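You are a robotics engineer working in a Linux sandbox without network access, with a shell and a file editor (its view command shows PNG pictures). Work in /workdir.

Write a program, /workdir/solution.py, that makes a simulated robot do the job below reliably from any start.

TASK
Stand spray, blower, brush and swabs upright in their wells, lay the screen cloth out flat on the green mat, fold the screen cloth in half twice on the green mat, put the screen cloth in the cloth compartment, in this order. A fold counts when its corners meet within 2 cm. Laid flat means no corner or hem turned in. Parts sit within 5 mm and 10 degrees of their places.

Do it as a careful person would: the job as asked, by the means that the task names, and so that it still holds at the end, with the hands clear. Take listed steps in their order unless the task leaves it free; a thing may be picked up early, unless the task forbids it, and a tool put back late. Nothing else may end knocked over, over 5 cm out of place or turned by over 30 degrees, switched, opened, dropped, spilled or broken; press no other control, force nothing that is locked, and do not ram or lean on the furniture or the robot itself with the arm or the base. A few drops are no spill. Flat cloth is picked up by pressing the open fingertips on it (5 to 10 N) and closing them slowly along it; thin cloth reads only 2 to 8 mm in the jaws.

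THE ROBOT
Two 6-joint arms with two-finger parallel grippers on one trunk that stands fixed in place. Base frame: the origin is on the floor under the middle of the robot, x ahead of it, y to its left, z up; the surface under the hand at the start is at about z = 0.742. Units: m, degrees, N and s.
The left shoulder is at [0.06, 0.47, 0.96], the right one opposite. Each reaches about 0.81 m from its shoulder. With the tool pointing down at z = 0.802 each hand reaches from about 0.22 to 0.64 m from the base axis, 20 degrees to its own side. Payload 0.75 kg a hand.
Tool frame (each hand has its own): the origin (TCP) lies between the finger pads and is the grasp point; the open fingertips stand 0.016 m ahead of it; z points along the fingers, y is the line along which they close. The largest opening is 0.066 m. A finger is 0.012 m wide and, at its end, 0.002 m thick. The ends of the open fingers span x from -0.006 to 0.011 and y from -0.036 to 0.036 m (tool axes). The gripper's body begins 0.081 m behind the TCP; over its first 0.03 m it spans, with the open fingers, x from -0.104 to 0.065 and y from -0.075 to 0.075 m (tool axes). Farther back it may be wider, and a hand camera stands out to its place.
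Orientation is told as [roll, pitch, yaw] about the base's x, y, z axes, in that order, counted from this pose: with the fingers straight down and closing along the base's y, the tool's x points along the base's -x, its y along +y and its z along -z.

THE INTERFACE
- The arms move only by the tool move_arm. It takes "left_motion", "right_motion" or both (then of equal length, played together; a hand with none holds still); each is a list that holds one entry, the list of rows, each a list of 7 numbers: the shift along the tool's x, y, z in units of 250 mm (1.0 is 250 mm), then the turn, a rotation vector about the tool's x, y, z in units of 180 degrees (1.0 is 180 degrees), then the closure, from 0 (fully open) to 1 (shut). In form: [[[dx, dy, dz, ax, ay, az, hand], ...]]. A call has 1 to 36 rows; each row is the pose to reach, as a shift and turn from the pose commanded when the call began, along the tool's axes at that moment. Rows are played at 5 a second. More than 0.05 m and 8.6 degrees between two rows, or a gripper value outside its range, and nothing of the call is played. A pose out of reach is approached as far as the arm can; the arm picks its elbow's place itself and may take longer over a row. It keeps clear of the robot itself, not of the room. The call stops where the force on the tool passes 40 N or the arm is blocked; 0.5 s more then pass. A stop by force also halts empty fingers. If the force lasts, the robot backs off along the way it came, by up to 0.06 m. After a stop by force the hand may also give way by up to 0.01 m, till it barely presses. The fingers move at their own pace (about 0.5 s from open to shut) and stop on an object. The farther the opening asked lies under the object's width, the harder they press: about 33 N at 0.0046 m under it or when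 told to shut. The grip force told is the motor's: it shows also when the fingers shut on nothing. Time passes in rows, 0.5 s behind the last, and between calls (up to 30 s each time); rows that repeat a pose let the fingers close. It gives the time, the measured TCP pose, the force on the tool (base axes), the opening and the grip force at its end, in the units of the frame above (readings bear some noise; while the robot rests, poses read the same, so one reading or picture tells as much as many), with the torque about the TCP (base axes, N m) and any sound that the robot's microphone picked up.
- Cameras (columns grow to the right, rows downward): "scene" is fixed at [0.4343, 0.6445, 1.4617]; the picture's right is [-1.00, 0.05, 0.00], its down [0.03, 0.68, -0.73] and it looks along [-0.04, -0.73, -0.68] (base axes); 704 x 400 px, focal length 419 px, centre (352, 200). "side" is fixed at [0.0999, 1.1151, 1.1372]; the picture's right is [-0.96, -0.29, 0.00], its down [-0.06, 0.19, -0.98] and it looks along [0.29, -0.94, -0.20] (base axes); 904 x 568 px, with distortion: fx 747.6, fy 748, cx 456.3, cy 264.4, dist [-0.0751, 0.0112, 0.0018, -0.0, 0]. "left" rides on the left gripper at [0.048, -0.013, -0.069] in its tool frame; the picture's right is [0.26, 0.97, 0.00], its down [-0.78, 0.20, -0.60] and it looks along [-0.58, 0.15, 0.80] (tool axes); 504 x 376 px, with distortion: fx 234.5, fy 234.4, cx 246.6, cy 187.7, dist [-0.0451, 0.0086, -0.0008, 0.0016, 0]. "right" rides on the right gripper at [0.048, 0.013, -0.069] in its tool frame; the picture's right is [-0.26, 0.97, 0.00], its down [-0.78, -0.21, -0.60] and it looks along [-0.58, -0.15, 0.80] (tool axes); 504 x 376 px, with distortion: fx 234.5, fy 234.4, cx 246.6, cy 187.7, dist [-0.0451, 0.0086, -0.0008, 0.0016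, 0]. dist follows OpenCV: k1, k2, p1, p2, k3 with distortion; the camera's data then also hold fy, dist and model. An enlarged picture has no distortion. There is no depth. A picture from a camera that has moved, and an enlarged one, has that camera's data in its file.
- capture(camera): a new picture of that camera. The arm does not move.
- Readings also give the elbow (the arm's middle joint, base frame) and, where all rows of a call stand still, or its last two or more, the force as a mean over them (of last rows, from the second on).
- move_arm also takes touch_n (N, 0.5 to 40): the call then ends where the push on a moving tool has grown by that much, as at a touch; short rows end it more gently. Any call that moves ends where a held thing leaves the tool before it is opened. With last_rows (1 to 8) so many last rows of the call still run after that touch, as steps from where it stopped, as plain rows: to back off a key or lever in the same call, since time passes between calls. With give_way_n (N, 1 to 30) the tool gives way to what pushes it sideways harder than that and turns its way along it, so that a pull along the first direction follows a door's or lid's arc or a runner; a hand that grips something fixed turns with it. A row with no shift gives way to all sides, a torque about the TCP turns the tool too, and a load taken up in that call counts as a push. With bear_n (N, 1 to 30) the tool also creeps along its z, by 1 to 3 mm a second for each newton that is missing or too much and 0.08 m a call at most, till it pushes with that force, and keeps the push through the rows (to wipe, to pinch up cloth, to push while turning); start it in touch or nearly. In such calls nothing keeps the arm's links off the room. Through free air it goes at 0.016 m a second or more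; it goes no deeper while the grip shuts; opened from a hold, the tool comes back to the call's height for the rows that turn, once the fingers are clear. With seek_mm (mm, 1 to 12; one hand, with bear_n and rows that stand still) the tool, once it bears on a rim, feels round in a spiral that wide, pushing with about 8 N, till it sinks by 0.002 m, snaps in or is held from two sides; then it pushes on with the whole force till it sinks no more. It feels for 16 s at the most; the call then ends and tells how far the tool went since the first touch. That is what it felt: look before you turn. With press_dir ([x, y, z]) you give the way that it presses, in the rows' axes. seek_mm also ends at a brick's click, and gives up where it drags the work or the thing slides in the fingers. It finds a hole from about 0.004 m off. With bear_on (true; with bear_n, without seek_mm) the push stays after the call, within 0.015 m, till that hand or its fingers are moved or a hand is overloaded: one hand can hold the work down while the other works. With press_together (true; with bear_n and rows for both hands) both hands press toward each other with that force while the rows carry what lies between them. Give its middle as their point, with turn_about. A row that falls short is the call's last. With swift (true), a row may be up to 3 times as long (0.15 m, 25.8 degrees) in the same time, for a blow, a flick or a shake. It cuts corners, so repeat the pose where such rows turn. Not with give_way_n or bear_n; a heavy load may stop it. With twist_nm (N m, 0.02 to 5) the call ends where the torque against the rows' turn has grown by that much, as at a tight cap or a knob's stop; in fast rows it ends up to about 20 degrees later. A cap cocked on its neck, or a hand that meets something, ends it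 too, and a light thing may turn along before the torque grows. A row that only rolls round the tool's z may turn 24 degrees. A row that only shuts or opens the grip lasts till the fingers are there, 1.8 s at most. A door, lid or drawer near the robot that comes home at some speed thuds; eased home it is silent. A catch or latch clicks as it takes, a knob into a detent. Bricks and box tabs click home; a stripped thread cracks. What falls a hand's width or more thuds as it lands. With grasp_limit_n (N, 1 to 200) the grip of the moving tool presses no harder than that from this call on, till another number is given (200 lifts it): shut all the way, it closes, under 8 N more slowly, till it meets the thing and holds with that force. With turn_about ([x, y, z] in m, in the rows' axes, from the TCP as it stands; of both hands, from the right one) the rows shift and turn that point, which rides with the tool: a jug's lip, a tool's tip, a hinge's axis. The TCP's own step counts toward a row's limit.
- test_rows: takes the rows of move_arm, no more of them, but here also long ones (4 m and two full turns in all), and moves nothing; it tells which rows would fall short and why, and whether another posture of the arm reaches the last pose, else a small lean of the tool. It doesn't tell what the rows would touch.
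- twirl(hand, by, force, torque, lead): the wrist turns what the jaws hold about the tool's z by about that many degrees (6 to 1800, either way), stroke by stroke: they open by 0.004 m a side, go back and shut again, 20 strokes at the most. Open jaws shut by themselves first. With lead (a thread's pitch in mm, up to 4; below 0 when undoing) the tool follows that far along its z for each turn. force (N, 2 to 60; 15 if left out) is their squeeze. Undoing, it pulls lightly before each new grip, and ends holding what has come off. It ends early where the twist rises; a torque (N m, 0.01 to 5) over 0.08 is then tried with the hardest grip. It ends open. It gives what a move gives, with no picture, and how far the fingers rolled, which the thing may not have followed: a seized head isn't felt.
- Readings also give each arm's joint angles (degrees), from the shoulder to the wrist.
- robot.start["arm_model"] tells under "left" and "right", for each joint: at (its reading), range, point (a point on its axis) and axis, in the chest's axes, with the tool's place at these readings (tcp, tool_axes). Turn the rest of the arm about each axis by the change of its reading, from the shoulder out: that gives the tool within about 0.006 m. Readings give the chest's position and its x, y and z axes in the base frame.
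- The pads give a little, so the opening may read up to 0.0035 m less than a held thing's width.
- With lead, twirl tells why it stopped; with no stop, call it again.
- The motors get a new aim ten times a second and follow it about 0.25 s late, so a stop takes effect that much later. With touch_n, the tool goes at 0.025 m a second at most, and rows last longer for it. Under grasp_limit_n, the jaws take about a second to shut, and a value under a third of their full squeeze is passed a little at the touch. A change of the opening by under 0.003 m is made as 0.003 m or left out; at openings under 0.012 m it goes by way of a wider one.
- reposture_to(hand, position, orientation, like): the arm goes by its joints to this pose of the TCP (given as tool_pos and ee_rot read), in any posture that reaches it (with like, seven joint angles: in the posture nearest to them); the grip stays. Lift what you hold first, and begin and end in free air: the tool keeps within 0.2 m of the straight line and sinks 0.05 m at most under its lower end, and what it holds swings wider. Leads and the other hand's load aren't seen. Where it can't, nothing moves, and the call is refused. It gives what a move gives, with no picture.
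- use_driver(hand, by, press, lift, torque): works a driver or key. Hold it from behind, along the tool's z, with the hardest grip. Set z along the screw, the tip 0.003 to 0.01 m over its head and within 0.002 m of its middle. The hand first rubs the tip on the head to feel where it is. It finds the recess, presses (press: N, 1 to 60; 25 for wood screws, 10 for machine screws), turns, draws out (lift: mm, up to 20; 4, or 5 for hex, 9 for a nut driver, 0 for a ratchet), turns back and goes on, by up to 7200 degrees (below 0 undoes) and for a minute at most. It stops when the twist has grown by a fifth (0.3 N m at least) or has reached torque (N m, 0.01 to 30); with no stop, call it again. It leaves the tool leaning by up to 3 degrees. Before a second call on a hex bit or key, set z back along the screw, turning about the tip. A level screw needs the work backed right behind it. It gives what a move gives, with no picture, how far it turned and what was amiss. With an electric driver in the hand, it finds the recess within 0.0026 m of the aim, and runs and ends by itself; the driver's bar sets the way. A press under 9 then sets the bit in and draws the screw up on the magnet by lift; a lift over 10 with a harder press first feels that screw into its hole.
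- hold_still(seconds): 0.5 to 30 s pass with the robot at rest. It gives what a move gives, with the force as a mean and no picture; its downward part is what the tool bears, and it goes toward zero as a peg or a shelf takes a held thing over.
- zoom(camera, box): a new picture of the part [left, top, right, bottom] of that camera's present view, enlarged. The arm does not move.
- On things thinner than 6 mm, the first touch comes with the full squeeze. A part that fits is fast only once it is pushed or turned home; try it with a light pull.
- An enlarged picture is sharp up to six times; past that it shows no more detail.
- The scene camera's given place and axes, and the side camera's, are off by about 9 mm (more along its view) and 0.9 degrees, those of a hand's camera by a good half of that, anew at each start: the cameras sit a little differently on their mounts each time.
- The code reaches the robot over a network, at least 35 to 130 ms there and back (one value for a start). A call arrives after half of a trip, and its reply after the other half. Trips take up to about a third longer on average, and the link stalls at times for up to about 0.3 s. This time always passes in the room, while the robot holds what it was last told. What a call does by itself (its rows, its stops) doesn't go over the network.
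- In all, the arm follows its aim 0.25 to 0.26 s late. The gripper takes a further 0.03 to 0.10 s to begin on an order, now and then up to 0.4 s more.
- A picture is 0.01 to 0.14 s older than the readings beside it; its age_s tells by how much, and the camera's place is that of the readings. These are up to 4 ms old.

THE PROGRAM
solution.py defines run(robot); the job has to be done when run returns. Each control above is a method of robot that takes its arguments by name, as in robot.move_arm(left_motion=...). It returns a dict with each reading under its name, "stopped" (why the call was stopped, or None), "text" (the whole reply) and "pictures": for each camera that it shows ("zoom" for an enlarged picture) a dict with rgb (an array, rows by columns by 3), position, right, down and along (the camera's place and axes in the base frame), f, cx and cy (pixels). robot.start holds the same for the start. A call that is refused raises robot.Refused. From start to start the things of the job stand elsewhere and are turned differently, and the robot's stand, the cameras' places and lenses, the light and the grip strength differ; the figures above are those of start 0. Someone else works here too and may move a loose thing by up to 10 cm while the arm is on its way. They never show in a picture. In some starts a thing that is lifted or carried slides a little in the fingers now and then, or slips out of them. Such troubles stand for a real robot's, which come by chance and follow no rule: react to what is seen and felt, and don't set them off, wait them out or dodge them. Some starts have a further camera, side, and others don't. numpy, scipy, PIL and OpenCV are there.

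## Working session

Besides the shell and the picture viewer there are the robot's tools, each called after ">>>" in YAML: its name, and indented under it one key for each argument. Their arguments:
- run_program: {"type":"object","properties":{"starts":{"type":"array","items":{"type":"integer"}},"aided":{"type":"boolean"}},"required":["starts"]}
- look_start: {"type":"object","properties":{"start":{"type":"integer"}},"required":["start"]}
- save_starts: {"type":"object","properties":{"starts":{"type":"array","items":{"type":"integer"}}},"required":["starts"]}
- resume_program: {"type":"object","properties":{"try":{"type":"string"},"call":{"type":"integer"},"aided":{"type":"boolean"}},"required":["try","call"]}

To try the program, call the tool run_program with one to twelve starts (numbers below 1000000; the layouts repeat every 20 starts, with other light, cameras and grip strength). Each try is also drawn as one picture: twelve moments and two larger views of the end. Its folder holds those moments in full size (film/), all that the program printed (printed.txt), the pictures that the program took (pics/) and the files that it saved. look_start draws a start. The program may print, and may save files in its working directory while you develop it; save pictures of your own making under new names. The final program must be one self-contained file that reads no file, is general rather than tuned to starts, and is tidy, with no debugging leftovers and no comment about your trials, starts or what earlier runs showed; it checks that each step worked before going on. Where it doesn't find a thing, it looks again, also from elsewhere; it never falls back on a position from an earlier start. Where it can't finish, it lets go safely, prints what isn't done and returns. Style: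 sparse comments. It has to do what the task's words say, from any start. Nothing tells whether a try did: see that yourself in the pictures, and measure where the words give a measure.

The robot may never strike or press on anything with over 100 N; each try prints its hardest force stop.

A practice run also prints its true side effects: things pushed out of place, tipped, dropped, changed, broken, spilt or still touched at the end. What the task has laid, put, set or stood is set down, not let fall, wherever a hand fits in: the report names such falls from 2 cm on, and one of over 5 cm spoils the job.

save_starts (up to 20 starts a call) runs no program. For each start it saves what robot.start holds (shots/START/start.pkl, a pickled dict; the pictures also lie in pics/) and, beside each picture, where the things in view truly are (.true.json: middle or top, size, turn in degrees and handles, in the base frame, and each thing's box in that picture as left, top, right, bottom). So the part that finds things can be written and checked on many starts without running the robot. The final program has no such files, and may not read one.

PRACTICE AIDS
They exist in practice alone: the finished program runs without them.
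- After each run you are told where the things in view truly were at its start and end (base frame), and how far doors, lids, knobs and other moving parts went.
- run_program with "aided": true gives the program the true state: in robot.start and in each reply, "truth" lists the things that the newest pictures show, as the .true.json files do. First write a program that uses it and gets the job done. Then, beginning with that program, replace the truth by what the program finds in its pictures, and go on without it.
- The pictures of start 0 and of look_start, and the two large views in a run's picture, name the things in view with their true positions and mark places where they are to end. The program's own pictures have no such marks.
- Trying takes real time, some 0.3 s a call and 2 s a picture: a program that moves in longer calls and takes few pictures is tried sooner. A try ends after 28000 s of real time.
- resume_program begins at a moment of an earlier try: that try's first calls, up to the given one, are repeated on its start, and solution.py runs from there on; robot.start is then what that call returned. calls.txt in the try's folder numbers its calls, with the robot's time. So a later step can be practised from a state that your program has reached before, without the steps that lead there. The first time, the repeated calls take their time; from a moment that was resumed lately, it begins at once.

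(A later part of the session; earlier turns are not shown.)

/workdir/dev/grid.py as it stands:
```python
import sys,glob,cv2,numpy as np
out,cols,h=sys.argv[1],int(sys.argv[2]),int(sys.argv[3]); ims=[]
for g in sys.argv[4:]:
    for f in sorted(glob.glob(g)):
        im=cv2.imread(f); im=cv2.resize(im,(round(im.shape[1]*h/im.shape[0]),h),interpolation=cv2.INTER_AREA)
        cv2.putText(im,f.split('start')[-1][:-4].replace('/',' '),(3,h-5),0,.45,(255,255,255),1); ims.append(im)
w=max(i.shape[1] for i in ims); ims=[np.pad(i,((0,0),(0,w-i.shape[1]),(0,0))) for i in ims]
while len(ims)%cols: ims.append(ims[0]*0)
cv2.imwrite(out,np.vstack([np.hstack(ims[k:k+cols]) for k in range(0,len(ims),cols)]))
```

```bash
cd /workdir; cat src/b_arms.py
```

```text
# ---------------------------------------------------------------- arms

JOINTS = [0, 1, 3, 4, 5, 6]
# How far each joint trails its aim, by friction and by droop: a fixed part and a part per N m.
FRICTION = np.radians([[0.17, 0.50, 0.48, 0.17, 0.24, 0.20], [0, 0.10, 0, 0, 0, 0]])
DROOP = np.radians([[0, 0.25, 0, 0, 0, 0], [0, 0.17, 0.11, 0.7, 0.38, 0]])
# Error terms of an arm: joint zeros, sag per N m, stand shift, camera shift, camera turn.
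ERROR_MEAN = np.r_[np.zeros(6), np.radians([0, 0.04, 0.13, 0, -0.3, 0]), np.zeros(9)]
ERROR_SPREAD = np.r_[np.radians([1, 1, 1, 3, 1.5, 3]), np.radians([0.01, 0.03, 0.05, 0.3, 0.2, 0.1]),
                     [0.003] * 3, [0.005] * 3, np.radians([0.5] * 3)]

# Balls that fit closely around a hand: x, y, z in its tool frame, and the radius.
HAND_HULL = np.array([(-0.088, 0, -0.115, 0.033), (-0.05, 0, -0.125, 0.035), (0.05, 0, -0.08, 0.03), (0, 0, -0.125, 0.055),
                      (0, -0.05, -0.1, 0.035), (0, 0.05, -0.1, 0.035), (0, 0, -0.17, 0.045), (0, 0, -0.2, 0.045),
                      (0, -0.03, -0.05, 0.025), (0, 0.03, -0.05, 0.025), (0, 0, -0.005, 0.035)])


class Arm:
    """Kinematics of one arm, with the errors between its readings and its true pose."""

    def __init__(self, side, start):
        model = start["arm_model"][side]
        chest, chest_axes = np.array(start["chest position"]), np.array(start["chest axes"]).T
        self.side = side
        self.zero = np.radians(model["at"])[JOINTS]
        self.limits = np.radians(model["range"])[JOINTS]
        self.pivots = chest + np.array(model["point"])[JOINTS] @ chest_axes.T
        self.hinges = unit(np.array(model["axis"])[JOINTS] @ chest_axes.T)
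        u, _, v = np.linalg.svd(chest_axes @ np.array(model["tool_axes"]).T)
        self.home = (chest + chest_axes @ model["tcp"], u @ v)
        self.shoulder = self.pivots[1]
        self.hand_length = norm(self.home[0] - self.pivots[4])
        self.links = norm(np.diff(self.pivots[[1, 2, 4]], axis=0))
        self.span = self.links.sum()
        upper, lower = unit(np.diff(self.pivots[[1, 2, 4]], axis=0))
        self.straight_elbow = self.zero[2] - np.arccos(upper @ lower)
        position, axes = View(start["pictures"][side]).told
        tcp = np.array(start[side + "_tool_pos"])
        self.mount = (self.home[1].T @ (position - tcp), self.home[1].T @ axes)
        self.errors = ERROR_MEAN.copy()
        self.joints = self.zero.copy()
        self.read(start)
        self.wanted = self.joints.copy()
        self.aim = self.forward(self.joints)[:2]
        self.aim_known = False
        self.goal = self.pose
        self.closure = float(np.clip(1 - self.gap / JAW, 0, 1))

    def forward(self, joints):
        turn, shift, pivots, hinges = np.eye(3), np.zeros(3), [], []
        for pivot, hinge, angle in zip(self.pivots, self.hinges, joints - self.zero):
            pivots.append(turn @ pivot + shift)
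            hinges.append(turn @ hinge)
            step = rotation(hinge * angle)
            shift = shift + turn @ (pivot - step @ pivot)
            turn = turn @ step
        return turn @ self.home[0] + shift, turn @ self.home[1], np.array(pivots), np.array(hinges)

    def inverse(self, position, axes, joints):
        stretch = position - self.hand_length * axes[:, 2] - self.shoulder
        position = position - unit(stretch) * max(0.0, norm(stretch) - self.span + 0.001)
        for _ in range(25):
            p, r, pivots, hinges = self.forward(joints)
            miss = np.r_[position - p, turn_between(r, axes)]
            if norm(miss) < 2e-5:
                break
            jacobian = np.vstack([np.cross(hinges, p - pivots).T, hinges.T])
            step = np.linalg.solve(jacobian.T @ jacobian + 1e-5 * np.eye(6), jacobian.T @ miss)
            joints = joints + step * min(1.0, 0.3 / norm(step))
            joints[2] = max(joints[2], self.straight_elbow + 0.05)
        return joints

    def torques(self, joints):
        tcp, axes, pivots, hinges = self.forward(joints)
        centres = np.array([pivots[0], *((pivots[1:5] + pivots[2:6]) / 2), tcp - axes @ [0.01, 0, 0.095]])
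        weights = -9.81 * np.outer([0, 0.8, 0.35, 0.4, 0.12, 0.55], UP)
        return np.array([np.cross(centres[j:] - pivots[j], weights[j:]).sum(0) @ hinges[j] for j in range(6)])

    def servo_aim(self, joints, way):
        """The joint aim that brings the arm to these joints when it moves this way (-1 to 1 for each)."""
        load = self.torques(joints)
        return joints - DROOP[0] - DROOP[1] * load + way * (FRICTION[0] + FRICTION[1] * abs(load))

    def true_pose(self, joints, errors=None, torques=None):
        errors = self.errors if errors is None else errors
        torques = self.torques(joints) if torques is None else torques
        position, axes = self.forward(joints + errors[:6] + errors[6:12] * torques)[:2]
        return position + errors[12:15], axes

    def joints_for(self, pose, seed):
        """The joint readings at which the tool truly has this pose."""
        joints = self.inverse(pose[0] - self.errors[12:15], pose[1], seed + self.errors[:6]) - self.errors[:6]
        return joints - self.errors[6:12] * self.torques(joints)

    def camera(self, tool, errors=None):
        errors = self.errors if errors is None else errors
        return (tool[0] + tool[1] @ (self.mount[0] + errors[15:18]),
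                tool[1] @ rotation(errors[18:21]) @ self.mount[1])

    def joints_of(self, view):
        axes = view.told[1] @ self.mount[1].T
        return self.inverse(view.told[0] - axes @ self.mount[0], axes, self.joints)

    def read(self, reply):
        axes = Rotation.from_euler("xyz", reply[self.side + "_ee_rot"], degrees=True).as_matrix() @ POINTING_DOWN
        rough = np.radians(reply[self.side + "_joint angles"])[JOINTS]
        self.joints = self.inverse(np.array(reply[self.side + "_tool_pos"]), axes, rough)
        self.gap = reply[self.side + "_finger_gap"]

    @property
    def pose(self):
        return self.true_pose(self.joints)

    def outward(self, point):
        return bearing(np.asarray(point)[:2] - self.shoulder[:2])

    def can(self, pose):
        """Whether the pose is in reach, clear of the joints' ends and of a straight wrist."""
        position, axes = pose
        stretch = position - self.hand_length * axes[:, 2] - self.shoulder
        if not 0.19 < norm(stretch) < self.span - 0.014:
            return False
        upper = self.upper_arm(stretch)
        forearm = unit(stretch - upper)
        hinge = unit(np.cross(forearm, axes[:, 2]))
        return (unit(upper)[2] > np.sin(np.radians(11)) and hinge @ np.cross(UP, unit(at(stretch, 0))) > -0.5
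                and hinge @ axes[:, 1] > -0.93 and np.cos(np.radians(119)) < forearm @ axes[:, 2] < np.cos(np.radians(20)))

    def upper_arm(self, stretch):
        """From the shoulder to the elbow, when the wrist is this far from the shoulder."""
        length, (upper, lower) = norm(stretch), self.links
        angle = np.arcsin(stretch[2] / length) + np.arccos(min(1.0, (upper ** 2 + length ** 2 - lower ** 2) / (2 * upper * length)))
        return upper * (unit(at(stretch, 0)) * np.cos(angle) + UP * np.sin(angle))

    def hull(self, pose):
        """Centres and radii of balls around the hand and the forearm."""
        wrist = pose[0] - self.hand_length * pose[1][:, 2]
        forearm = np.linspace(wrist, self.shoulder + self.upper_arm(wrist - self.shoulder), 7)
        return np.r_[pose[0] + HAND_HULL[:, :3] @ pose[1].T, forearm], np.r_[HAND_HULL[:, 3], np.full(7, 0.04)]

    def reach(self, point, yaw=None, least=0, most=70, ahead=0.0):
        """The pose at a point that leans outward no more than it has to, or None."""
        out = self.outward(point)
        for lean in np.arange(least, most + 0.1, 2):
            axes = facing(out, lean, 0 if yaw is None else yaw - out)
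            if self.can((point - ahead * axes[:, 2], axes)):
                return point - ahead * axes[:, 2], axes
        return None

    def level(self, point, yaw):
        """The most upright pose that has both fingertips at the height of the point, or None."""
        for lean in sorted(range(-30, 41, 2), key=abs):
            axes = facing(yaw, lean)
            if self.can((point - TIP * axes[:, 2], axes)):
                return point - TIP * axes[:, 2], axes
        return None

    def bulk(self):
        """Balls, as (centre, radius), that enclose the arm and the hand."""
        tcp, axes = self.pose
        joints = self.forward(self.joints + self.errors[:6])[2][[1, 2, 4]]
        chain = np.vstack([self.shoulder - 0.1 * UP, joints, tcp - 0.12 * axes[:, 2]])
        balls = [(p, 0.07) for a, b in zip(chain, chain[1:]) for p in np.linspace(a, b, 6)]
        return balls + [(tcp + axes @ [x, 0, z], radius) for x, z, radius in (
            (-0.05, -0.13, 0.1), (0.02, -0.11, 0.09), (0.06, -0.075, 0.045), (0, -0.055, 0.03 + self.gap / 2),
            (0, -0.025, 0.02 + self.gap / 2), (0, 0.003, 0.015 + self.gap / 2))]

    def above(self, pose, height):
        """A pose higher up with the same yaw."""
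        return self.reach(pose[0] + height * UP, self.yaw(pose)) or (pose[0] + height * UP, pose[1])

    def yaw(self, pose):
        return bearing(-(rotation(-tilt_of(pose)) @ pose[1])[:, 0])

    def blend(self, a, b, part):
        """Orientation between two poses; the roll goes the way round that the wrist allows."""
        def split(pose):
            out = self.outward(pose[0])
            return np.r_[tilt_of(pose), out + wrap(self.yaw(pose) - out)]
        mixed = split(a) * (1 - part) + split(b) * part
        return rotation(mixed[:3]) @ facing(mixed[3])

    def line(self, start, end, count):
        return [(start[0] + (end[0] - start[0]) * k / count, self.blend(start, end, k / count))
                for k in range(1, count + 1)]

    def rows_needed(self, start, end, speed):
        path = [start] + self.line(start, end, 4)
        turn = sum(norm(turn_between(a[1], b[1])) for a, b in zip(path, path[1:]))
        return max(1, int(np.ceil(max(norm(end[0] - start[0]) / (speed / 5), np.degrees(turn) / 6.5))))


class Rig:
    """The robot, moved and looked through in true coordinates."""

    def __init__(self, robot):
        self.robot = robot
        self.arms = {side: Arm(side, robot.start) for side in HANDS}
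        self.scene = View(robot.start["pictures"]["scene"]).told
        self.reply = robot.start

    def take(self, reply):
        self.reply = reply
        for arm in self.arms.values():
            arm.read(reply)
        return reply

    def send(self, plans, **options):
        """Plays lists of (joint aims, closure). Gives the reason of a stop, or None."""
        rows = {side: [(*self.arms[side].forward(q)[:2], closure) for q, closure in plan]
                for side, plan in plans.items()}
        last = {side: self.arms[side].aim for side in plans}
        steps = []
        for row in zip(*rows.values()):
            row = dict(zip(rows, row))
            turns = {side: turn_between(last[side][1], row[side][1]) for side in row}
            longest = max(max(norm(row[s][0] - last[s][0]) / 0.049, norm(turns[s]) / 0.147) for s in row)
            parts = 1 + int(longest / (3 if options.get("swift") else 1))
            for part in np.arange(1, parts + 1) / parts:
                steps.append({s: (last[s][0] + (row[s][0] - last[s][0]) * part,
                                  rotation(turns[s] * part) @ last[s][1], row[s][2]) for s in row})
            last = row
        for chunk in np.array_split(np.arange(len(steps)), -(-len(steps) // 36)):
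            motions = {}
            for side in plans:
                origin, axes = self.arms[side].aim
                motions[side + "_motion"] = [[
                    [*map(float, axes.T @ (p - origin) / 0.25), *map(float, axes.T @ turn_between(axes, r) / np.pi),
                     float(np.clip(closure, 0, 1))] for p, r, closure in (steps[k][side] for k in chunk)]]
            stopped = self.take(self.robot.move_arm(**motions, **options))["stopped"]
            for side in plans:
                arm = self.arms[side]
                arm.aim, arm.closure = steps[chunk[-1]][side][:2], steps[chunk[-1]][side][2]
                if stopped:
                    arm.aim, arm.goal, arm.wanted = arm.forward(arm.joints)[:2], arm.pose, arm.joints
                    arm.aim_known = False
            if stopped:
                return stopped
        return None

    def follow(self, paths, closures=None, relax=True, **options):
        """Follows equally long lists of true poses, leading each joint by its friction."""
        plans = {}
        for side, path in paths.items():
            arm = self.arms[side]
            joints, ways = [arm.wanted], [np.zeros(6)]
            for pose in path:
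                joints.append(arm.joints_for(pose, joints[-1]))
                ways.append(np.clip(ways[-1] + (joints[-1] - joints[-2]) / np.radians(0.3), -1, 1))
            shut = np.broadcast_to((closures or {}).get(side, arm.closure), len(path))
            plans[side] = [(arm.servo_aim(q, way), c) for q, way, c in zip(joints[1:], ways[1:], shut)]
            if relax:
                plans[side] += [plans[side][-1]] * 2 + [(arm.servo_aim(joints[-1], 0), shut[-1])]
            arm.goal, arm.wanted = path[-1], joints[-1]
        return self.send(plans, **options)

    def paths(self, routes, speed):
        """The rows along straight lines through equally long lists of poses."""
        paths = {side: route[:1] for side, route in routes.items()}
        for leg in list(zip(*routes.values()))[1:]:
            count = max(self.arms[side].rows_needed(paths[side][-1], end, speed) for side, end in zip(routes, leg))
            for side, end in zip(routes, leg):
                paths[side] += self.arms[side].line(paths[side][-1], end, count)
        return paths

    def gaps(self, paths):
        """The room between the two arms in each row."""
        gaps = []
        for row in zip(*paths.values()):
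            (a, a_radii), (b, b_radii) = (arm.hull(dict(zip(paths, row)).get(side, arm.goal)) for side, arm in self.arms.items())
            gaps.append((norm(a[:, None] - b) - a_radii[:, None] - b_radii).min())
        return np.array(gaps)

    def move(self, speed=0.17, closures=None, relax=True, **routes):
        """Goes in straight lines through a pose, or a list of poses, for each hand given."""
        routes = {side: route if isinstance(route, list) else [route] for side, route in routes.items()}
        paths = self.paths({side: [self.arms[side].goal] + route for side, route in routes.items()}, speed)
        gaps = self.gaps(paths)
        if gaps.min() < min(0.0, gaps[0]) - 0.004:
            log("TOO NEAR", gaps.round(3))
            return "the arms would meet"
        for side in routes:
            arm = self.arms[side]
            if not arm.aim_known and arm.goal[0][2] > TABLE_Z + 0.04:
                self.synchronise(side)
        stopped = self.follow({side: path[1:] for side, path in paths.items()}, closures, relax)
        for side in routes:
            arm = self.arms[side]
            if abs(arm.wanted - arm.joints).max() > np.radians(2.5) or norm(arm.pose[0] - arm.goal[0]) > 0.009:
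                arm.aim_known = False
        return stopped

    def settle(self, *sides, within=0.0012):
        """Nudges the joints until the tools are at their goals."""
        extra = {side: np.zeros(6) for side in sides}
        for side in sides:
            if not self.arms[side].aim_known and self.arms[side].goal[0][2] > TABLE_Z + 0.04:
                self.synchronise(side)
        for _ in range(4):
            plans = {}
            for side in sides:
                arm = self.arms[side]
                miss = arm.wanted - arm.joints
                if norm(arm.pose[0] - arm.goal[0]) > within or norm(miss) > np.radians(1.0):
                    extra[side] = np.where(extra[side] * miss > 0, extra[side], 0) + 0.7 * miss.clip(-0.02, 0.02)
                    push = arm.servo_aim(arm.wanted + extra[side], 0.9 * np.tanh(miss / np.radians(0.04)))
                    plans[side] = [(push, arm.closure)] * 3 + [(arm.servo_aim(arm.wanted, 0), arm.closure)]
            if not plans or self.send(plans):
                return

    def home_in(self, side, poses):
        """Goes through poses that lie close together, adding at each what the joints fell short by before."""
        arm, way, extra = self.arms[side], np.zeros(6), np.zeros(6)
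        for pose in poses:
            joints = arm.joints_for(pose, arm.wanted)
            way = np.clip(way + (joints - arm.wanted) / np.radians(0.3), -1, 1)
            arm.goal, arm.wanted = pose, joints
            if self.send({side: [(arm.servo_aim(joints + extra, way), arm.closure)] * 2}):
                raise Lost
            extra += 0.7 * (joints - arm.joints).clip(-0.01, 0.01)
            log("  home", ((arm.pose[0] - pose[0]) * 1000).round(1), np.degrees(arm.joints - joints).round(2))

    def synchronise(self, side):
        """Makes the controller's aim known again; only in free air."""
        arm = self.arms[side]
        position, axes = arm.forward(arm.servo_aim(arm.wanted, 0))[:2]
        angles = Rotation.from_matrix(axes @ POINTING_DOWN).as_euler("xyz", degrees=True)
        like = np.zeros(7)
        like[JOINTS] = np.degrees(arm.wanted)
        try:
            self.take(self.robot.reposture_to(hand=side, position=position.tolist(), orientation=angles.tolist(),
                                              like=like.tolist()))
            arm.aim, arm.aim_known = (position, axes), True
        except self.robot.Refused:
            pass

    def jaws(self, openings, rows=2, **options):
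        """Sets the opening, in metres, of each hand given."""
        plans = {}
        for side, opening in openings.items():
            arm = self.arms[side]
            still = arm.inverse(*arm.aim, arm.wanted)
            plans[side] = [(still, closure) for closure in np.linspace(arm.closure, 1 - opening / JAW, rows + 1)[1:]]
        return self.send(plans, **options)

    def press(self, side, force, opening=None, rows=3, way=-UP, **options):
        """Bears with a force, straight down unless told otherwise, and may close the fingers meanwhile."""
        arm = self.arms[side]
        opening = JAW * (1 - arm.closure) if opening is None else opening
        aim = arm.aim
        stopped = self.jaws({side: opening}, rows, bear_n=force, press_dir=(way @ aim[1]).tolist(), **options)
        if not stopped:
            arm.aim = (aim[0] + way * (way @ (arm.forward(arm.joints)[0] - aim[0])), aim[1])
        arm.goal, arm.wanted, arm.aim_known = arm.pose, arm.joints, False
        return stopped

    def look(self, camera, box=None):
        if box is None:
            view = View(self.robot.capture(camera=camera)["pictures"][camera])
        else:
            view = View(self.robot.zoom(camera=camera, box=[int(v) for v in box])["pictures"]["zoom"])
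        view.camera, view.tool = camera, None
        view.balls = [ball for side in HANDS if side != camera for ball in self.arms[side].bulk()]
        if camera == "scene":
            view.position, view.axes = self.scene
        else:
            arm = self.arms[camera]
            view.joints, view.gap = arm.joints_of(view), arm.gap
            view.tool = arm.true_pose(view.joints)
            view.position, view.axes = arm.camera(view.tool)
        return view

    def look_at(self, camera, points, margin=1.15):
        """An enlarged picture that takes in these points."""
        frame = View(self.robot.start["pictures"][camera])
        pose = self.scene if camera == "scene" else self.arms[camera].camera(self.arms[camera].pose)
        pixels = np.clip(frame.project(points, pose), 0, frame.size)
        low, high = pixels.min(0), pixels.max(0)
        half = frame.size / 2 * np.clip(((high - low) * margin / frame.size).max(), 1 / 6, 1)
        middle = np.clip((low + high) / 2, half, frame.size - half)
        if half[0] > 0.45 * frame.size[0]:
            return self.look(camera)
        return self.look(camera, np.round(np.r_[middle - half, middle + half]))

    def lift(self, *sides, height=0.87):
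        """Raises those hands straight up that are lower than this."""
        low = {side: self.arms[side].goal for side in sides if self.arms[side].goal[0][2] < height - 0.01}
        if low:
            self.move(relax=False, **{side: [(pose[0] + 0.03 * UP, pose[1]), self.arms[side].above(pose, max(height - pose[0][2], 0.03))]
                                      for side, pose in low.items()})

    def vantage(self, side, target, distance):
        """A pose from which the hand's camera sees the target between the open fingers."""
        arm = self.arms[side]
        for lean in range(0, 62, 3):
            axes = facing(arm.outward(target), lean)
            pose = (target - axes @ (arm.mount[0] + distance * unit([-0.42, 0, 1])), axes)
            if arm.can(pose):
                return pose
        return self.parked(side)

    def parked(self, side):
        arm = self.arms[side]
        out = 12.0 if side == "left" else 0.0
        return at(arm.shoulder[:2] + 0.27 * towards(out), 1.03), facing(out)

    def park(self, *sides):
        self.move(speed=0.22, **{side: self.parked(side) for side in sides or HANDS})
```

```bash
cd /workdir; cat src/e_sheet.py; cat dev/xlib.py; cat dev/build.py; cat dev/vary.py; cat dev/x34.py
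```

```text
# ---------------------------------------------------------------- seeing the cloth

CLOTH = 0.294
CLOTH_Z = MAT_Z + 0.001
# How far outside the hem its outline is seen.
HALO = 0.0025
CLEAN = 1.0
# A pinch leaves a crease, which turns a corner up unless it is this far from it.
INSET = 0.036


def yellowness(view):
    """Above 0.5 on the cloth, in its shadows and its sheen too."""
    _, red, blue = view.colours(0.6)
    hue, logs = (red > -0.05) & (red < 0.6), view.logs(0.6)
    chroma, sure = np.exp(logs[0]) - np.exp(logs[2]), hue & (red - blue > 1.0)
    level = np.median(chroma[sure]) if sure.sum() > 50 else np.inf
    return hue * np.maximum((red - blue) / 2.0, 1.2 * chroma / level).clip(0, 1)


class Hold:
    """A place on the cloth's outline, with the way into the cloth."""

    def __init__(self, point, inward=None, flaw=0.0):
        self.point, self.inward, self.flaw = point, inward, flaw

    def hems(self, toward=None):
        return [(0.0, self.point, self.inward)]


class Vertex:
    """A convex bend of the cloth's outline, with the two edges that leave it."""

    def __init__(self, outline, index):
        self.tip = outline[index]
        self.edges, anchors, runs = [], [], []
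        for way in (-1, 1):
            points = outline[(index + way * np.arange(4, len(outline) // 2)) % len(outline)]
            middle = points[:16].mean(0)
            along = np.linalg.svd(points[:16] - middle)[2][0]
            along *= np.sign(along @ (middle - self.tip))
            reach = (points - self.tip) @ along
            astray = abs((points - middle) @ left_of(along)) > 0.004 + 0.1 * reach
            self.edges.append(along)
            anchors.append(middle)
            runs.append(reach[np.argmax(np.r_[astray[1:], True])])
        self.inward = unit(sum(self.edges))
        self.angle = np.degrees(np.arccos(np.clip(self.edges[0] @ self.edges[1], -1, 1)))
        normals = left_of(np.array(self.edges))
        self.normals = normals * np.sign(normals @ self.inward)[:, None]
        self.point = self.tip
        if 50 < self.angle < 130:
            self.point = np.linalg.solve(self.normals, (self.normals * anchors).sum(1))
        self.blunt = norm(self.point - self.tip)
        self.flaw = abs(self.angle - 90) / 25 + self.blunt / 0.025 + max(0.0, 1 - min(runs) / 0.09)

    def hems(self, toward=None):
        """Places beside it to pinch, as (cost, point on the hem, way into the cloth)."""
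        return [(0.0 if toward is None else 3 * (1 - edge @ unit(toward)), self.point + edge * INSET, normal)
                for edge, normal in zip(self.edges, self.normals)]


class Sheet:
    """The cloth's outline on the table."""

    def __init__(self, grid, mask, z):
        cells = max(cv2.findContours(mask.astype(np.uint8), cv2.RETR_EXTERNAL, cv2.CHAIN_APPROX_NONE)[0], key=len)
        rough = gaussian_filter(grid.points(cells[:, 0]), (1.2, 0), mode="wrap")
        rough = np.vstack([rough, rough[:1]])
        length = np.r_[0, np.cumsum(norm(np.diff(rough, axis=0)))]
        outline = np.stack([np.interp(np.arange(0, length[-1], 0.002), length, c) for c in rough.T], -1)
        area = (left_of(outline) * np.roll(outline, -1, 0)).sum() / 2
        self.grid, self.mask, self.z = grid, mask, z
        self.outline, self.area = outline[::1 if area > 0 else -1], abs(area)
        self.centre = grid.xy[mask].mean(0)
        self.box = Rectangle.around(self.outline)
        before = self.outline - np.roll(self.outline, 10, 0)
        after = np.roll(before, -10, 0)
        bend = np.degrees(np.arctan2((left_of(before) * after).sum(1), (before * after).sum(1)))
        self.bend, self.normals = bend, left_of(unit(np.roll(self.outline, -4, 0) - np.roll(self.outline, 4, 0)))
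        peaks = (bend > 28) & (bend == np.max([np.roll(bend, k) for k in range(-10, 11)], 0))
        self.vertices = [Vertex(self.outline, k) for k in np.flatnonzero(peaks)]

    def nearest(self, point):
        return min(self.vertices, key=lambda v: norm(v.point - point))

    def holds(self, clear=0.035):
        """The clean corners, and places on smooth stretches of the outline."""
        tips = np.array([v.tip for v in self.vertices] + [[9, 9]])
        smooth = ((abs(self.bend) < 20) & self.covers(self.outline + 0.032 * self.normals)
                  & (norm(self.outline[:, None] - tips).min(1) > clear))
        return [v for v in self.vertices if v.flaw < CLEAN] + [
            Hold(self.outline[k], self.normals[k], CLEAN + abs(self.bend[k]) / 40) for k in np.flatnonzero(smooth)[::5]]

    def covers(self, points):
        return sample(np.float32(self.mask), self.grid.cells(points), 0) > 0.5

    def shift_in(self, view, spot, reach):
        """How far the outline near a spot lies from where it was, by a closer view."""
        near = (norm(self.outline - spot) < 0.07) & view.shows(np.c_[self.outline, np.full(len(self.outline), self.z)])
        tries = np.mgrid[-reach:reach + 1e-4:0.001, -reach:reach + 1e-4:0.001].reshape(2, -1).T
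        yellow = cv2.GaussianBlur(np.float32(yellowness(view) > 0.5), (0, 0), 1.5)
        inner, outer = (self.outline[near] + tries[:, None] + step * self.normals[near] for step in (0.0025, -0.0025))
        inner, outer = (sample(yellow, view.project(np.dstack([xy, np.full(xy.shape[:2], self.z)])), 0) for xy in (inner, outer))
        rating = (inner - outer).sum(1) / (near.sum() + 3) - 0.12 * norm(tries) / reach
        log("shift", tries[rating.argmax()], round(rating.max(), 2), near.sum())
        if rating.max() < 0.22:
            raise Lost
        return tries[rating.argmax()]

    def gap_to(self, points):
        return norm(np.asarray(points)[..., None, :] - self.outline).min(-1)

    def corners(self):
        """Where straight lines through its sides meet, as [near, far][right, left]; or None."""
        local, half, lines = self.box.local(self.outline), self.box.size / 2, []
        for axis, sign in itertools.product((0, 1), (-1, 1)):
            side = local[(sign * local[:, axis] > half[axis] - 0.03) & (abs(local[:, 1 - axis]) < half[1 - axis] - 0.032)]
            if len(side) < 20:
                return None
            slope, offset = np.polyfit(side[:, 1 - axis], side[:, axis], 1)
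            lines.append(np.r_[np.roll([1, -slope], axis), offset])
        return self.box.point([[np.linalg.solve([a[:2], b[:2]], [a[2], b[2]]) for b in lines[2:]] for a in lines[:2]])

    def misfit(self, depth, width):
        """How far it is from a full rectangle of this size along x and y: by its sides' lengths, and by their bends."""
        corners = self.corners()
        if corners is None:
            return np.inf, np.inf
        ring = corners.reshape(4, 2)[[0, 2, 3, 1]]
        lengths = norm(np.roll(ring, -1, 0) - ring) - 2 * HALO - (depth, width, depth, width)
        rim = np.linspace(ring, np.roll(ring, -1, 0), 100).reshape(-1, 2)
        gaps = norm(rim[:, None] - self.outline)
        return abs(lengths).max(), max(gaps.min(0).max(), gaps.min(1).max())


def sheet_in(views, z):
    """The cloth where all hand cameras that see a place show it, or None. The scene camera fills in the rest."""
    grid = Raster((0.12, -0.75), (0.85, 0.55), 0.0015)
    points = np.dstack([grid.xy, np.full(grid.shape, z)])[::3, ::3]
    yellow = np.array([grid.warp(view, yellowness(view), z) > 0.5 for view in views])
    shown = np.array([cv2.resize(view.shows(points).astype(np.uint8), grid.shape[::-1]) > 0 for view in views[:-1]])
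    mask = np.where(shown.any(0), (yellow[:-1] | ~shown).all(0), yellow.any(0))
    parts = blobs(morph(mask, cv2.MORPH_CLOSE, 5), 1000)
    return Sheet(grid, parts[0], z) if parts else None


def see_cloth(rig, around, sides=HANDS, distance=0.48, z=CLOTH_Z):
    """Looks at the cloth with these hands, and again from elsewhere if it is not where it was thought."""
    for elsewhere in ((0.38, 0.15), (0.45, -0.15), (0.42, -0.4), (0.55, 0.2), (0.42, 0.0)):
        rig.lift(*sides, height=0.9)
        rig.move(speed=0.22, closures=dict.fromkeys(sides, 0.0),
                 **{side: rig.vantage(side, at(around, z), distance) for side in sides})
        region = at(around, z) + 0.25 * np.array(list(itertools.product((-1, 1), (-1, 1), (0,))))
        views = [rig.look(side) for side in sides] + [rig.look_at("scene", region, 1.0)]
        sheet = sheet_in(views, z)
        if sheet and norm(sheet.centre - around) < 0.13:
            sheet.views = views
            return sheet
        around = sheet.centre if sheet else np.array(elsewhere)
    raise GiveUp("the cloth was not found")
def any_level(arm,xy,closing,z=CLOTH_Z):
    ps=[p for p in (arm.level(at(xy,z),closing+90),arm.level(at(xy,z),closing-90)) if p]
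    return min(ps,key=lambda p:abs(wrap(arm.yaw(p)-arm.outward(p[0])))+2*lean_of(p)) if ps else None
def touch(rig,side,pose,opening,force):
    rig.lift(side)
    rig.move(speed=.22,closures={side:1-opening/JAW},**{side:[rig.arms[side].above(pose,.1),raised(pose,.03)]}); rig.settle(side,within=.002)
    rig.move(speed=.08,relax=False,**{side:raised(pose,.002)})
    if force: rig.press(side,force)
def slide(rig,side,shift,force,speed=.05):
    a=rig.arms[side]; n=int(np.ceil(norm(shift)/speed*5)); g=a.goal; R=a.aim[1]
    r=rig.follow({side:[(g[0]+at(shift,0)*k/n,g[1]) for k in range(1,n+1)]},relax=False,**(dict(bear_n=force,press_dir=(-R[2]).tolist()) if force else {}))
    a.aim=(at(a.aim[0],a.forward(a.joints)[0][2]),a.aim[1]) if force else a.aim; a.aim_known=False
    log('slide',r,a.pose[0],a.goal[0],rig.reply[side+'_contact_force'])
def peek(rig,name,cam,p,r=.05):
    save(name+'.png',rig.look_at(cam,np.array(p)+r*np.array(list(itertools.product((-1,1),(-1,1),(0,.6)))),1.0).rgb); log(name,true_corners(rig).tolist(),[a.gap for a in rig.arms.values()],rig.robot.time)
def shut(rig,side,force=7,rows=6):
    for k in range(3):
        if not rig.press(side,force,0.0,rows=rows if k==0 else 2): break
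    log('shut',side,rig.arms[side].gap)
def shake(rig,bases,vec,n=3):
    rig.follow({s:[(b[0]+np.array(vec)*k,b[1]) for k in (1,-1)*n+(0,0)] for s,b in bases.items()},swift=True)
def edge_spot(v,toward,inner,opening,s=.012):
    i=int(np.argmax(np.array(v.edges)@unit(toward))); n=v.normals[i]
    return v.point+n*(inner-opening/2)+v.edges[i]*s, bearing(n)
def pinch2(rig,poses,opening,force=7):
    rig.move(speed=0.22, closures=dict.fromkeys(poses, 1 - opening / JAW),
             **{side: [rig.arms[side].above(pose, 0.12), raised(pose, 0.03)] for side, pose in poses.items()})
    rig.settle(*poses, within=0.0015)
    rig.move(speed=0.08, relax=False, **{side: raised(pose, 0.002) for side, pose in poses.items()})
    for side in poses: rig.press(side, force, bear_on=True)
    for side in poses: shut(rig,side,force)
def forces(rig,tag): log(tag,[(rig.reply[s+'_contact_force'],rig.arms[s].pose[0].round(3).tolist(),rig.arms[s].gap) for s in HANDS],rig.robot.time)
def variant():
    n=int(open('/workdir/tmp/variant').read()); open('/workdir/tmp/variant','w').write(str(n+1)); log('VARIANT',n); return n
def scoop(rig,side,way,shift,force,rows=8):
    a=rig.arms[side]; aim=a.aim; c0=a.closure
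    plan=[(a.inverse(aim[0]+at(way,0)*shift*k/rows,aim[1],a.wanted),c0+(1-c0)*k/rows) for k in range(1,rows+1)]
    r=rig.send({side:plan},bear_n=force,press_dir=(-UP@aim[1]).tolist())
    if not r: a.aim=(at(a.aim[0],a.forward(a.joints)[0][2]),a.aim[1])
    a.goal,a.wanted,a.aim_known=a.pose,a.joints,False
    if r: rig.press(side,force,0.0,rows=2)
    log('scoop',r,a.gap,tip_of(a.pose))
def scoop_at(rig,side,edge,way,opening,out=.006,tilt=3,force=7,z=CLOTH_Z):
    a=rig.arms[side]; pose=any_level(a,edge+way*(opening/2-out),bearing(way),z); t=tip_of(pose)
    ax=rotation(-np.radians(tilt)*at(left_of(way),0))@pose[1]; pose=(t-TIP*ax[:,2],ax)
    touch(rig,side,pose,opening,force); scoop(rig,side,way,opening/2,force); return a.yaw(pose)
def packer_of(rig,th):
    P=Packer(rig,th['mat'],kit())
    for it in P.items: it.packed=True
    P.set_case(th['case']); return P
def folder_of(rig,mat,P,around=None):
    P.heap=np.zeros((0,3)); D=Folder(Fingers(rig,P.obstacles(None)),mat,P)
    if around is not None: D.around=np.array(around)
    return D
def cornershots(rig,name):
    save(name+'.png',np.hstack([cv2.resize(rig.look_at('scene',c+.035*np.array(list(itertools.product((-1,1),(-1,1),(0,)))),1.0).rgb[:,152:552],(200,200),interpolation=cv2.INTER_AREA) for c in true_corners(rig)]))
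def shot(rig, name, c, r=.11, h=.16):
    save(name + '.png', rig.look_at('scene', at(c, .742) + np.array(list(itertools.product((-r, r), (-r, r), (0, h)))), 1.0).rgb)
    if 'side' in rig.robot.start['pictures']:
        v = View(rig.robot.start['pictures']['side']); p = v.project(at(c, .742 + h / 2)); save(name + 's.png', rig.robot.zoom(camera='side', box=[int(a) for a in np.r_[p - [90, 57], p + [90, 57]]])['pictures']['zoom']['rgb'])
    log(name, (true_corners(rig) * 1000).round().astype(int).tolist(), quality(rig.robot.truth['screen cloth']), [a.gap for a in rig.arms.values()])
def P_(tip, axes): return (np.asarray(tip) - TIP * axes[:, 2], axes)
def around(p,r): return np.asarray(p)+r*np.array(list(itertools.product((-1,1),(-1,1),(0,))))
"""build.py: final; build.py dev: the same with logging; build.py lib; build.py dev/xN.py"""
import sys,glob,re,ast
parts=sorted(glob.glob('/workdir/src/[a-y]_*.py'))
mode=sys.argv[1] if len(sys.argv)>1 else 'final'
lib='\n\n'.join(open(p).read() for p in parts)
open('/workdir/dev/lib.py','w').write(lib+'\nlog=print\ndef note(*a,**k): pass\n')
run=open('/workdir/src/z_run.py').read()
pre=open('/workdir/dev/devtools.py').read()+'\n\n'+open('/workdir/dev/xlib.py').read()+'\n\n'
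if mode=='final':
    out='\n'.join(l for l in (lib+'\n\n'+run).split('\n') if not re.match(r'\s*(log\(|note\(|\w+\.views = )',l)); ast.parse(out)
elif mode=='dev':
    run=run.replace('Rig(robot)','Rig(Spy(robot))').replace('        packer = Packer(','        checkpoint("cal", rig, mat=mat)\n        packer = Packer(')
    run=run.replace('        folder = Folder(','        checkpoint("items", rig, mat=mat, case=packer.case)\n        folder = Folder(')
    out=lib+'\n\n'+pre+open('/workdir/dev/vary.py').read()+'\n\n'+run
elif mode!='lib': out=lib+'\n\n'+pre+run.split('def run(')[0]+open(mode).read()
if mode!='lib': open('/workdir/solution.py','w').write(out)
ROUNDS=12
SCOOP=[.041,.046][which_start()%2]; STOW_SCOOP=[.036,.046,.030][which_start()%3]
def run(robot):
  global STOW_SCOOP, STOW_TILT
  try:
    rig, th = adopt(robot, '/workdir/runs/039_start32/items.ckpt', 409); mat = th['mat']; P = packer_of(rig, th)
    D = folder_of(rig, mat, P, (.38, -.14)); F = D.fingers
    STOW_SCOOP, STOW_TILT = [(.036, 7), (.028, 9), (.044, 6)][variant()]
    D.stow(D.look()); shot(rig, 's6', D.around, .11, .05)
  except Exception: log(traceback.format_exc())
```

```bash
cd /workdir; cat runs/066*/printed.txt | cut -c1-260; echo; cat runs/067*/printed.txt | cut -c1-260; cat dev/devtools.py; ls runs/066*/ runs/067*/
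```

```text
import pickle, time, os, traceback
np.set_printoptions(linewidth=200, suppress=True, precision=3)
class Spy:
    """dev wrapper: counts calls, keeps truth"""
    def __init__(s, robot, n0=0):
        s._r = robot; s.start = robot.start; s.Refused = robot.Refused; s.n = n0; s.truth = {}; s.time = 0
        s._note(robot.start)
    def _note(s, r):
        for t in r.get('truth') or []: s.truth[t['name']] = t
        s.time = r.get('time_s', s.time)
    def __getattr__(s, name):
        if name.startswith('_'): raise AttributeError(name)
        f = getattr(s._r, name)
        def g(**k):
            s.n += 1
            r = f(**k); s._note(r)
            if r.get('stopped'): log('   [%d] %s stopped: %s' % (s.n, name, r['stopped']))
            odd = [l for l in r['text'].split('\n') if not l.startswith(('left_', 'right_', 'left joints', 'right joints', 'chest', 'time', 'taken', 'stopped')) and 'times;' not in l and 'so far' not in l and 'truth' not in l]
            if odd and name != 'test_rows': log('   [%d] %s note: %s' % (s.n, name, ' | '.join(odd)[:300]))
            return r
        return g
def checkpoint(name, rig, **things):
    spy = rig.robot; rig.robot = None
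    pickle.dump(dict(rig=rig.__dict__ | dict(arms={k: a.__dict__ for k, a in rig.arms.items()}), n=spy.n, start=spy.start,
                     things={k: (type(v).__name__, v.__dict__) for k, v in things.items()}), open(name + '.ckpt', 'wb'))
    rig.robot = spy
    log('CHECKPOINT', name, 'call', spy.n, 'time', spy.time)
def restore(path, robot):
    D = pickle.load(open(path, 'rb'))
    def make(cls, d):
        o = object.__new__(cls); o.__dict__.update(d); return o
    rig = make(Rig, D['rig']); rig.arms = {k: make(Arm, a) for k, a in rig.arms.items()}
    rig.robot = Spy(robot, D['n']); rig.robot.start = D['start']
    return rig, {k: make(globals()[c], d) for k, (c, d) in D['things'].items()}
def save(name, rgb): cv2.imwrite(name, np.ascontiguousarray(rgb[..., ::-1]))

import builtins
T0=time.time()
def log(*a):
    with open('log.txt','a') as f: builtins.print(*a,file=f)
print=log
NOTE=[0]
TN=dict(spray='spray bottle',blower='air blower',brush='dust brush',swabs='swab tube')
def note_item(tag,rig,item,place=None,view=None,rating=None,case=None,well=None):
    t=rig.robot.truth.get(TN[item.name],{}); foot,axis=place or (item.foot,item.axis)
    if view is not None:
        im=cv2.resize(np.ascontiguousarray(view.rgb),None,fx=2,fy=2,interpolation=cv2.INTER_CUBIC)
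        pts=foot+item.edges(foot,axis,view)[0]@upright_to(axis).T
        if case is not None:
            loc,_=case.rims([item],False); pts=np.r_[pts,np.c_[case.point(loc[:,:2]),np.full(len(loc),case.z)]]
        for q in view.project(pts)*2+.5: cv2.circle(im,tuple(np.int32(q.clip(-1e4,1e4)*16).tolist()),12,(255,255,0),-1,cv2.LINE_AA,4)
        save(tag+'_'+item.name+'.png',im)
    log(tag,item.name,'c',rig.robot.n,'t',rig.robot.time,'w',round(time.time()-T0),'foot',(foot*1000).round(1),'axis',axis[:2].round(3),'r',None if rating is None else np.round(rating,2),
        '' if well is None else 'off well %s'%((foot-well)*1000).round(1),'true',t.get('centre'),t.get('tilt'),'gap',[a.gap for a in rig.arms.values()])
def note(name,rig,sheet=None,pts=None,**k):
    """dev: picture and truth of this moment"""
    NOTE[0]+=1; tag='n%02d_%s'%(NOTE[0],name)
    if 'item' in k: return note_item(tag,rig,**k)
    if sheet is None:
        if pts is None: pts=np.array([[x,y,z] for x in (.25,.62) for y in (-.3,.12) for z in (.74,1.05 if name=='hung' else .8)])
        save(tag+'.png',rig.look_at('scene',pts,1.0).rgb)
    t=rig.robot.truth.get('screen cloth',{})
    if sheet is not None:
        g=Raster((.2,-.57),(.7,.35),.001); c=sheet.centre
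        g=Raster(c-[.22,.26],c+[.22,.26],.001)
        pts=np.dstack([g.xy,np.full(g.shape,CLOTH_Z)])
        im=g.warp(sheet.views[-1],sheet.views[-1].rgb,CLOTH_Z)*.6
        for v in sheet.views[-2::-1]:
            m=v.shows(pts[::4,::4]); m=cv2.resize(m.astype(np.uint8),g.shape[::-1])>0; im[m]=g.warp(v,v.rgb,CLOTH_Z)[m]
        im=np.ascontiguousarray(im.clip(0,255).astype(np.uint8)); P=lambda p:tuple(int(round(a)) for a in g.cells(p))
        cv2.polylines(im,[g.cells(sheet.outline).round().astype(np.int32)],True,(255,255,255),1)
        for v in sheet.vertices:
            cv2.circle(im,P(v.point),4,(0,255,255),1); cv2.putText(im,'%.1f'%v.flaw,P(v.point+v.inward*.03),0,.5,(0,0,255),2)
        for k,q in enumerate(t.get('own_corners',[])): cv2.circle(im,P(q),3,(255,0,0),-1)
        cv2.putText(im,tag,(3,15),0,.5,(255,255,255),1)
        save(tag+'.png',im); pickle.dump(([v.__dict__ for v in sheet.views],t),open(tag+'.pkl','wb'))
    log(tag,'c',rig.robot.n,'t',rig.robot.time,'w',round(time.time()-T0),t.get('own_corners'),t.get('lies_open'),quality(t),[a.gap for a in rig.arms.values()],
        '' if sheet is None else ('area %.3f'%(sheet.area/CLOTH**2),sheet.box.size.round(3).tolist()))
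def which_start():
    return int(os.getcwd().split('start')[-1].split('_')[0])
def adopt(robot, ckpt, n0=0):
    """resume anywhere: calibration from a checkpoint, state from robot.start"""
    rig, things = restore(ckpt, robot); rig.robot.n = n0
    rig.take(robot.start)
    for a in rig.arms.values():
        a.wanted = a.joints.copy(); a.goal = a.pose; a.aim = a.forward(a.servo_aim(a.joints, 0))[:2]; a.aim_known = False
        a.closure = 1.0 if a.gap < .012 else float(np.clip(1 - a.gap / JAW, 0, 1))
    return rig, things
def closeup(rig, name, p, side, dist=.17, r=.05):
    rig.lift(side); rig.move(speed=.22, closures={side: 0.0}, **{side: rig.vantage(side, np.array(p, float), dist)})
    save(name + '.png', rig.look_at(side, np.array(p) + r * np.array(list(itertools.product((-1, 1), (-1, 1), (0,)))), 1.0).rgb)
def true_corners(rig): return np.array(rig.robot.truth['screen cloth']['own_corners'])
def quality(t):
    if 'own_corners' not in t: return ''
    c=np.array(t['own_corners']); o=t['lies_open']; r=lambda a:np.round(np.array(a)*1000).astype(int).tolist()
    if o>.85:
        best=None
        for m in (1,-1):
            q=np.array([[-1,-1],[1,-1],[1,1],[-1,1]])*.147*[1,m]; u,_,v=np.linalg.svd((c[:,:2]-c[:,:2].mean(0)).T@q); e=c[:,:2]-c[:,:2].mean(0)-q@(u@v).T
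        return 'FLAT sides %s z %s top %s'%(r(norm(c-np.roll(c,1,0))-.294),r(c[:,2]-.742),r(t['top_z']-.742))
    if .42<o<.62:
        d=sorted((norm(c[i]-c[j]),i,j) for i in range(4) for j in range(i))[:2]
        if d[1][0]<.05: return 'STRIP '+' '.join('%s=%d'%(r((c[i]-c[j])*np.sign(c[i,2]-c[j,2]+1e-6)),l*1000) for l,i,j in d)
    if o<.36 and norm(c[:,None]-c).max()<.07: return 'PACKET max %d %s top %s'%(norm(c[:,None]-c).max()*1000,r(c-at(c.mean(0),.742)),r(t['top_z']-.742))
    return ''
runs/066_start32/:
calls.txt
film
film.png
h1.png
log.txt
n01_look.pkl
n01_look.png
pics
printed.txt
s1.png
s1s.png
s2.png
s2s.png
s3.png
s3s.png
s4.png
s4s.png
s5.png
s5s.png
s6.png
s6s.png
solution.py

runs/067_start32/:
calls.txt
film
film.png
log.txt
n01_look.pkl
n01_look.png
n02_scooped.png
n03_inside.png
n04_seated_spray.png
n05_seated_blower.png
n06_seated_brush.png
n07_seated_swabs.png
n08_stowed.pkl
n08_stowed.png
pics
printed.txt
s6.png
s6s.png
solution.py
```

```bash
cd /workdir; cat runs/066*/log.txt | cut -c1-330; echo; cat runs/067*/log.txt | grep -v seated | cut -c1-330; python3 dev/grid.py tmp/g.png 3 300 runs/066*/s1.png runs/066*/s3.png runs/066*/s5.png runs/066*/s6.png runs/067*/n02*.png runs/067*/s6.png
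```

```text
VARIANT 0
n01_look c 364 t 620.8 w 5 [[0.461, 0.057, 0.746], [0.463, -0.237, 0.743], [0.457, -0.241, 0.743], [0.458, 0.053, 0.744]] 0.53 STRIP [3, 4, 2]=5 [-6, -4, 0]=7 [0.0659, 0.0659] ('area 0.505', [0.148, 0.3])
shut left 0.0067
pinched [('left', 0.0029)]
s1 [[420, 38, 747], [430, -227, 745], [427, -230, 744], [421, 36, 745]]  [0.0029, 0.0659]
moved [[-41.0, -19.0, 1.0], [-33.0, 10.0, 2.0], [-30.0, 11.0, 1.0], [-37.0, -17.0, 1.0]]
cannot right
s2 [[419, 37, 747], [424, -221, 744], [422, -225, 743], [420, 35, 745]]  [0.0029, 0.0499]
moved [[-49.0, -32.0, 1.0], [-39.0, 29.0, 1.0], [-35.0, 29.0, 0.0], [-45.0, -30.0, 1.0]]
s3 [[412, 25, 747], [424, -208, 744], [422, -213, 743], [413, 23, 745]]  [0.0248, 0.0034]
s4 [[447, -80, 772], [438, -109, 771], [432, -105, 759], [440, -87, 766]] PACKET max 31 [[8, 15, 30], [-1, -14, 29], [-7, -10, 17], [1, 8, 24]] top 183 [0.0248, 0.0034]
s5 [[447, -66, 750], [444, -79, 743], [442, -64, 743], [444, -64, 748]] PACKET max 15 [[3, 2, 8], [0, -11, 1], [-2, 4, 1], [0, 4, 6]] top 49 [0.0248, 0.0034]
s6 [[447, -67, 750], [444, -79, 743], [442, -64, 743], [444, -64, 749]] PACKET max 16 [[3, 2, 8], [0, -10, 1], [-2, 5, 1], [0, 5, 7]] top 20 [0.0248, 0.0302]

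VARIANT 0
n01_look c 416 t 700.4 w 264 [[0.447, -0.067, 0.75], [0.444, -0.079, 0.743], [0.442, -0.064, 0.743], [0.444, -0.064, 0.749]] 0.26 PACKET max 16 [[3, 2, 8], [0, -10, 1], [-2, 5, 1], [0, 5, 7]] top 20 [0.0658, 0.0659] ('area 0.250', [0.153, 0.15])
items [(0.74, array([ 0.517, -0.377,  0.744])), (0.89, array([ 0.518, -0.432,  0.744])), (0.74, array([ 0.517, -0.484,  0.744])), (0.62, array([ 0.517, -0.529,  0.744]))]
case [ 0.416 -0.45 ] -0.012228486718527165 0.768 0.809238366195122
shift [-0.001 -0.003] 0.83 66
pinched [('right', 0.009)]
stow [ 0.379 -0.213] 0.025761491134821176 0.009
n02_scooped c 428 t 721.5 w 307 [[0.448, -0.068, 0.75], [0.445, -0.074, 0.743], [0.443, -0.058, 0.743], [0.446, -0.06, 0.749]] 0.24 PACKET max 16 [[3, -3, 8], [-1, -9, 1], [-3, 7, 1], [1, 5, 7]] top 34 [0.0658, 0.009] 
n03_inside c 430 t 728.1 w 332 [[0.461, -0.391, 0.751], [0.453, -0.386, 0.745], [0.45, -0.37, 0.747], [0.452, -0.373, 0.752]] 0.25 PACKET max 24 [[7, -11, 9], [-1, -6, 3], [-4, 10, 5], [-2, 7, 10]] top 42 [0.0658, 0.009] 
items [(0.74, array([ 0.517, -0.376,  0.744])), (0.87, array([ 0.517, -0.431,  0.744])), (0.76, array([ 0.518, -0.484,  0.744])), (0.62, array([ 0.517, -0.528,  0.744]))]
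case [ 0.416 -0.451] 0.5791837716124348 0.768 0.7977974834613833
n08_stowed c 437 t 734.5 w 360 [[0.461, -0.392, 0.751], [0.453, -0.386, 0.745], [0.45, -0.37, 0.747], [0.451, -0.373, 0.753]] 0.27 PACKET max 24 [[7, -12, 9], [-1, -6, 3], [-4, 10, 5], [-3, 7, 11]] top 24 [0.0658, 0.0659] ('area 0.266', [0.157, 0.159])
off [-0.     0.002] 2.5598595595338054 (np.float64(0.009048554145300924), np.float64(0.014039822183562766))
s6 [[461, -392, 751], [453, -386, 745], [450, -370, 747], [451, -373, 753]] PACKET max 24 [[7, -12, 9], [-1, -6, 3], [-4, 10, 5], [-3, 7, 11]] top 24 [0.0658, 0.0659]
```

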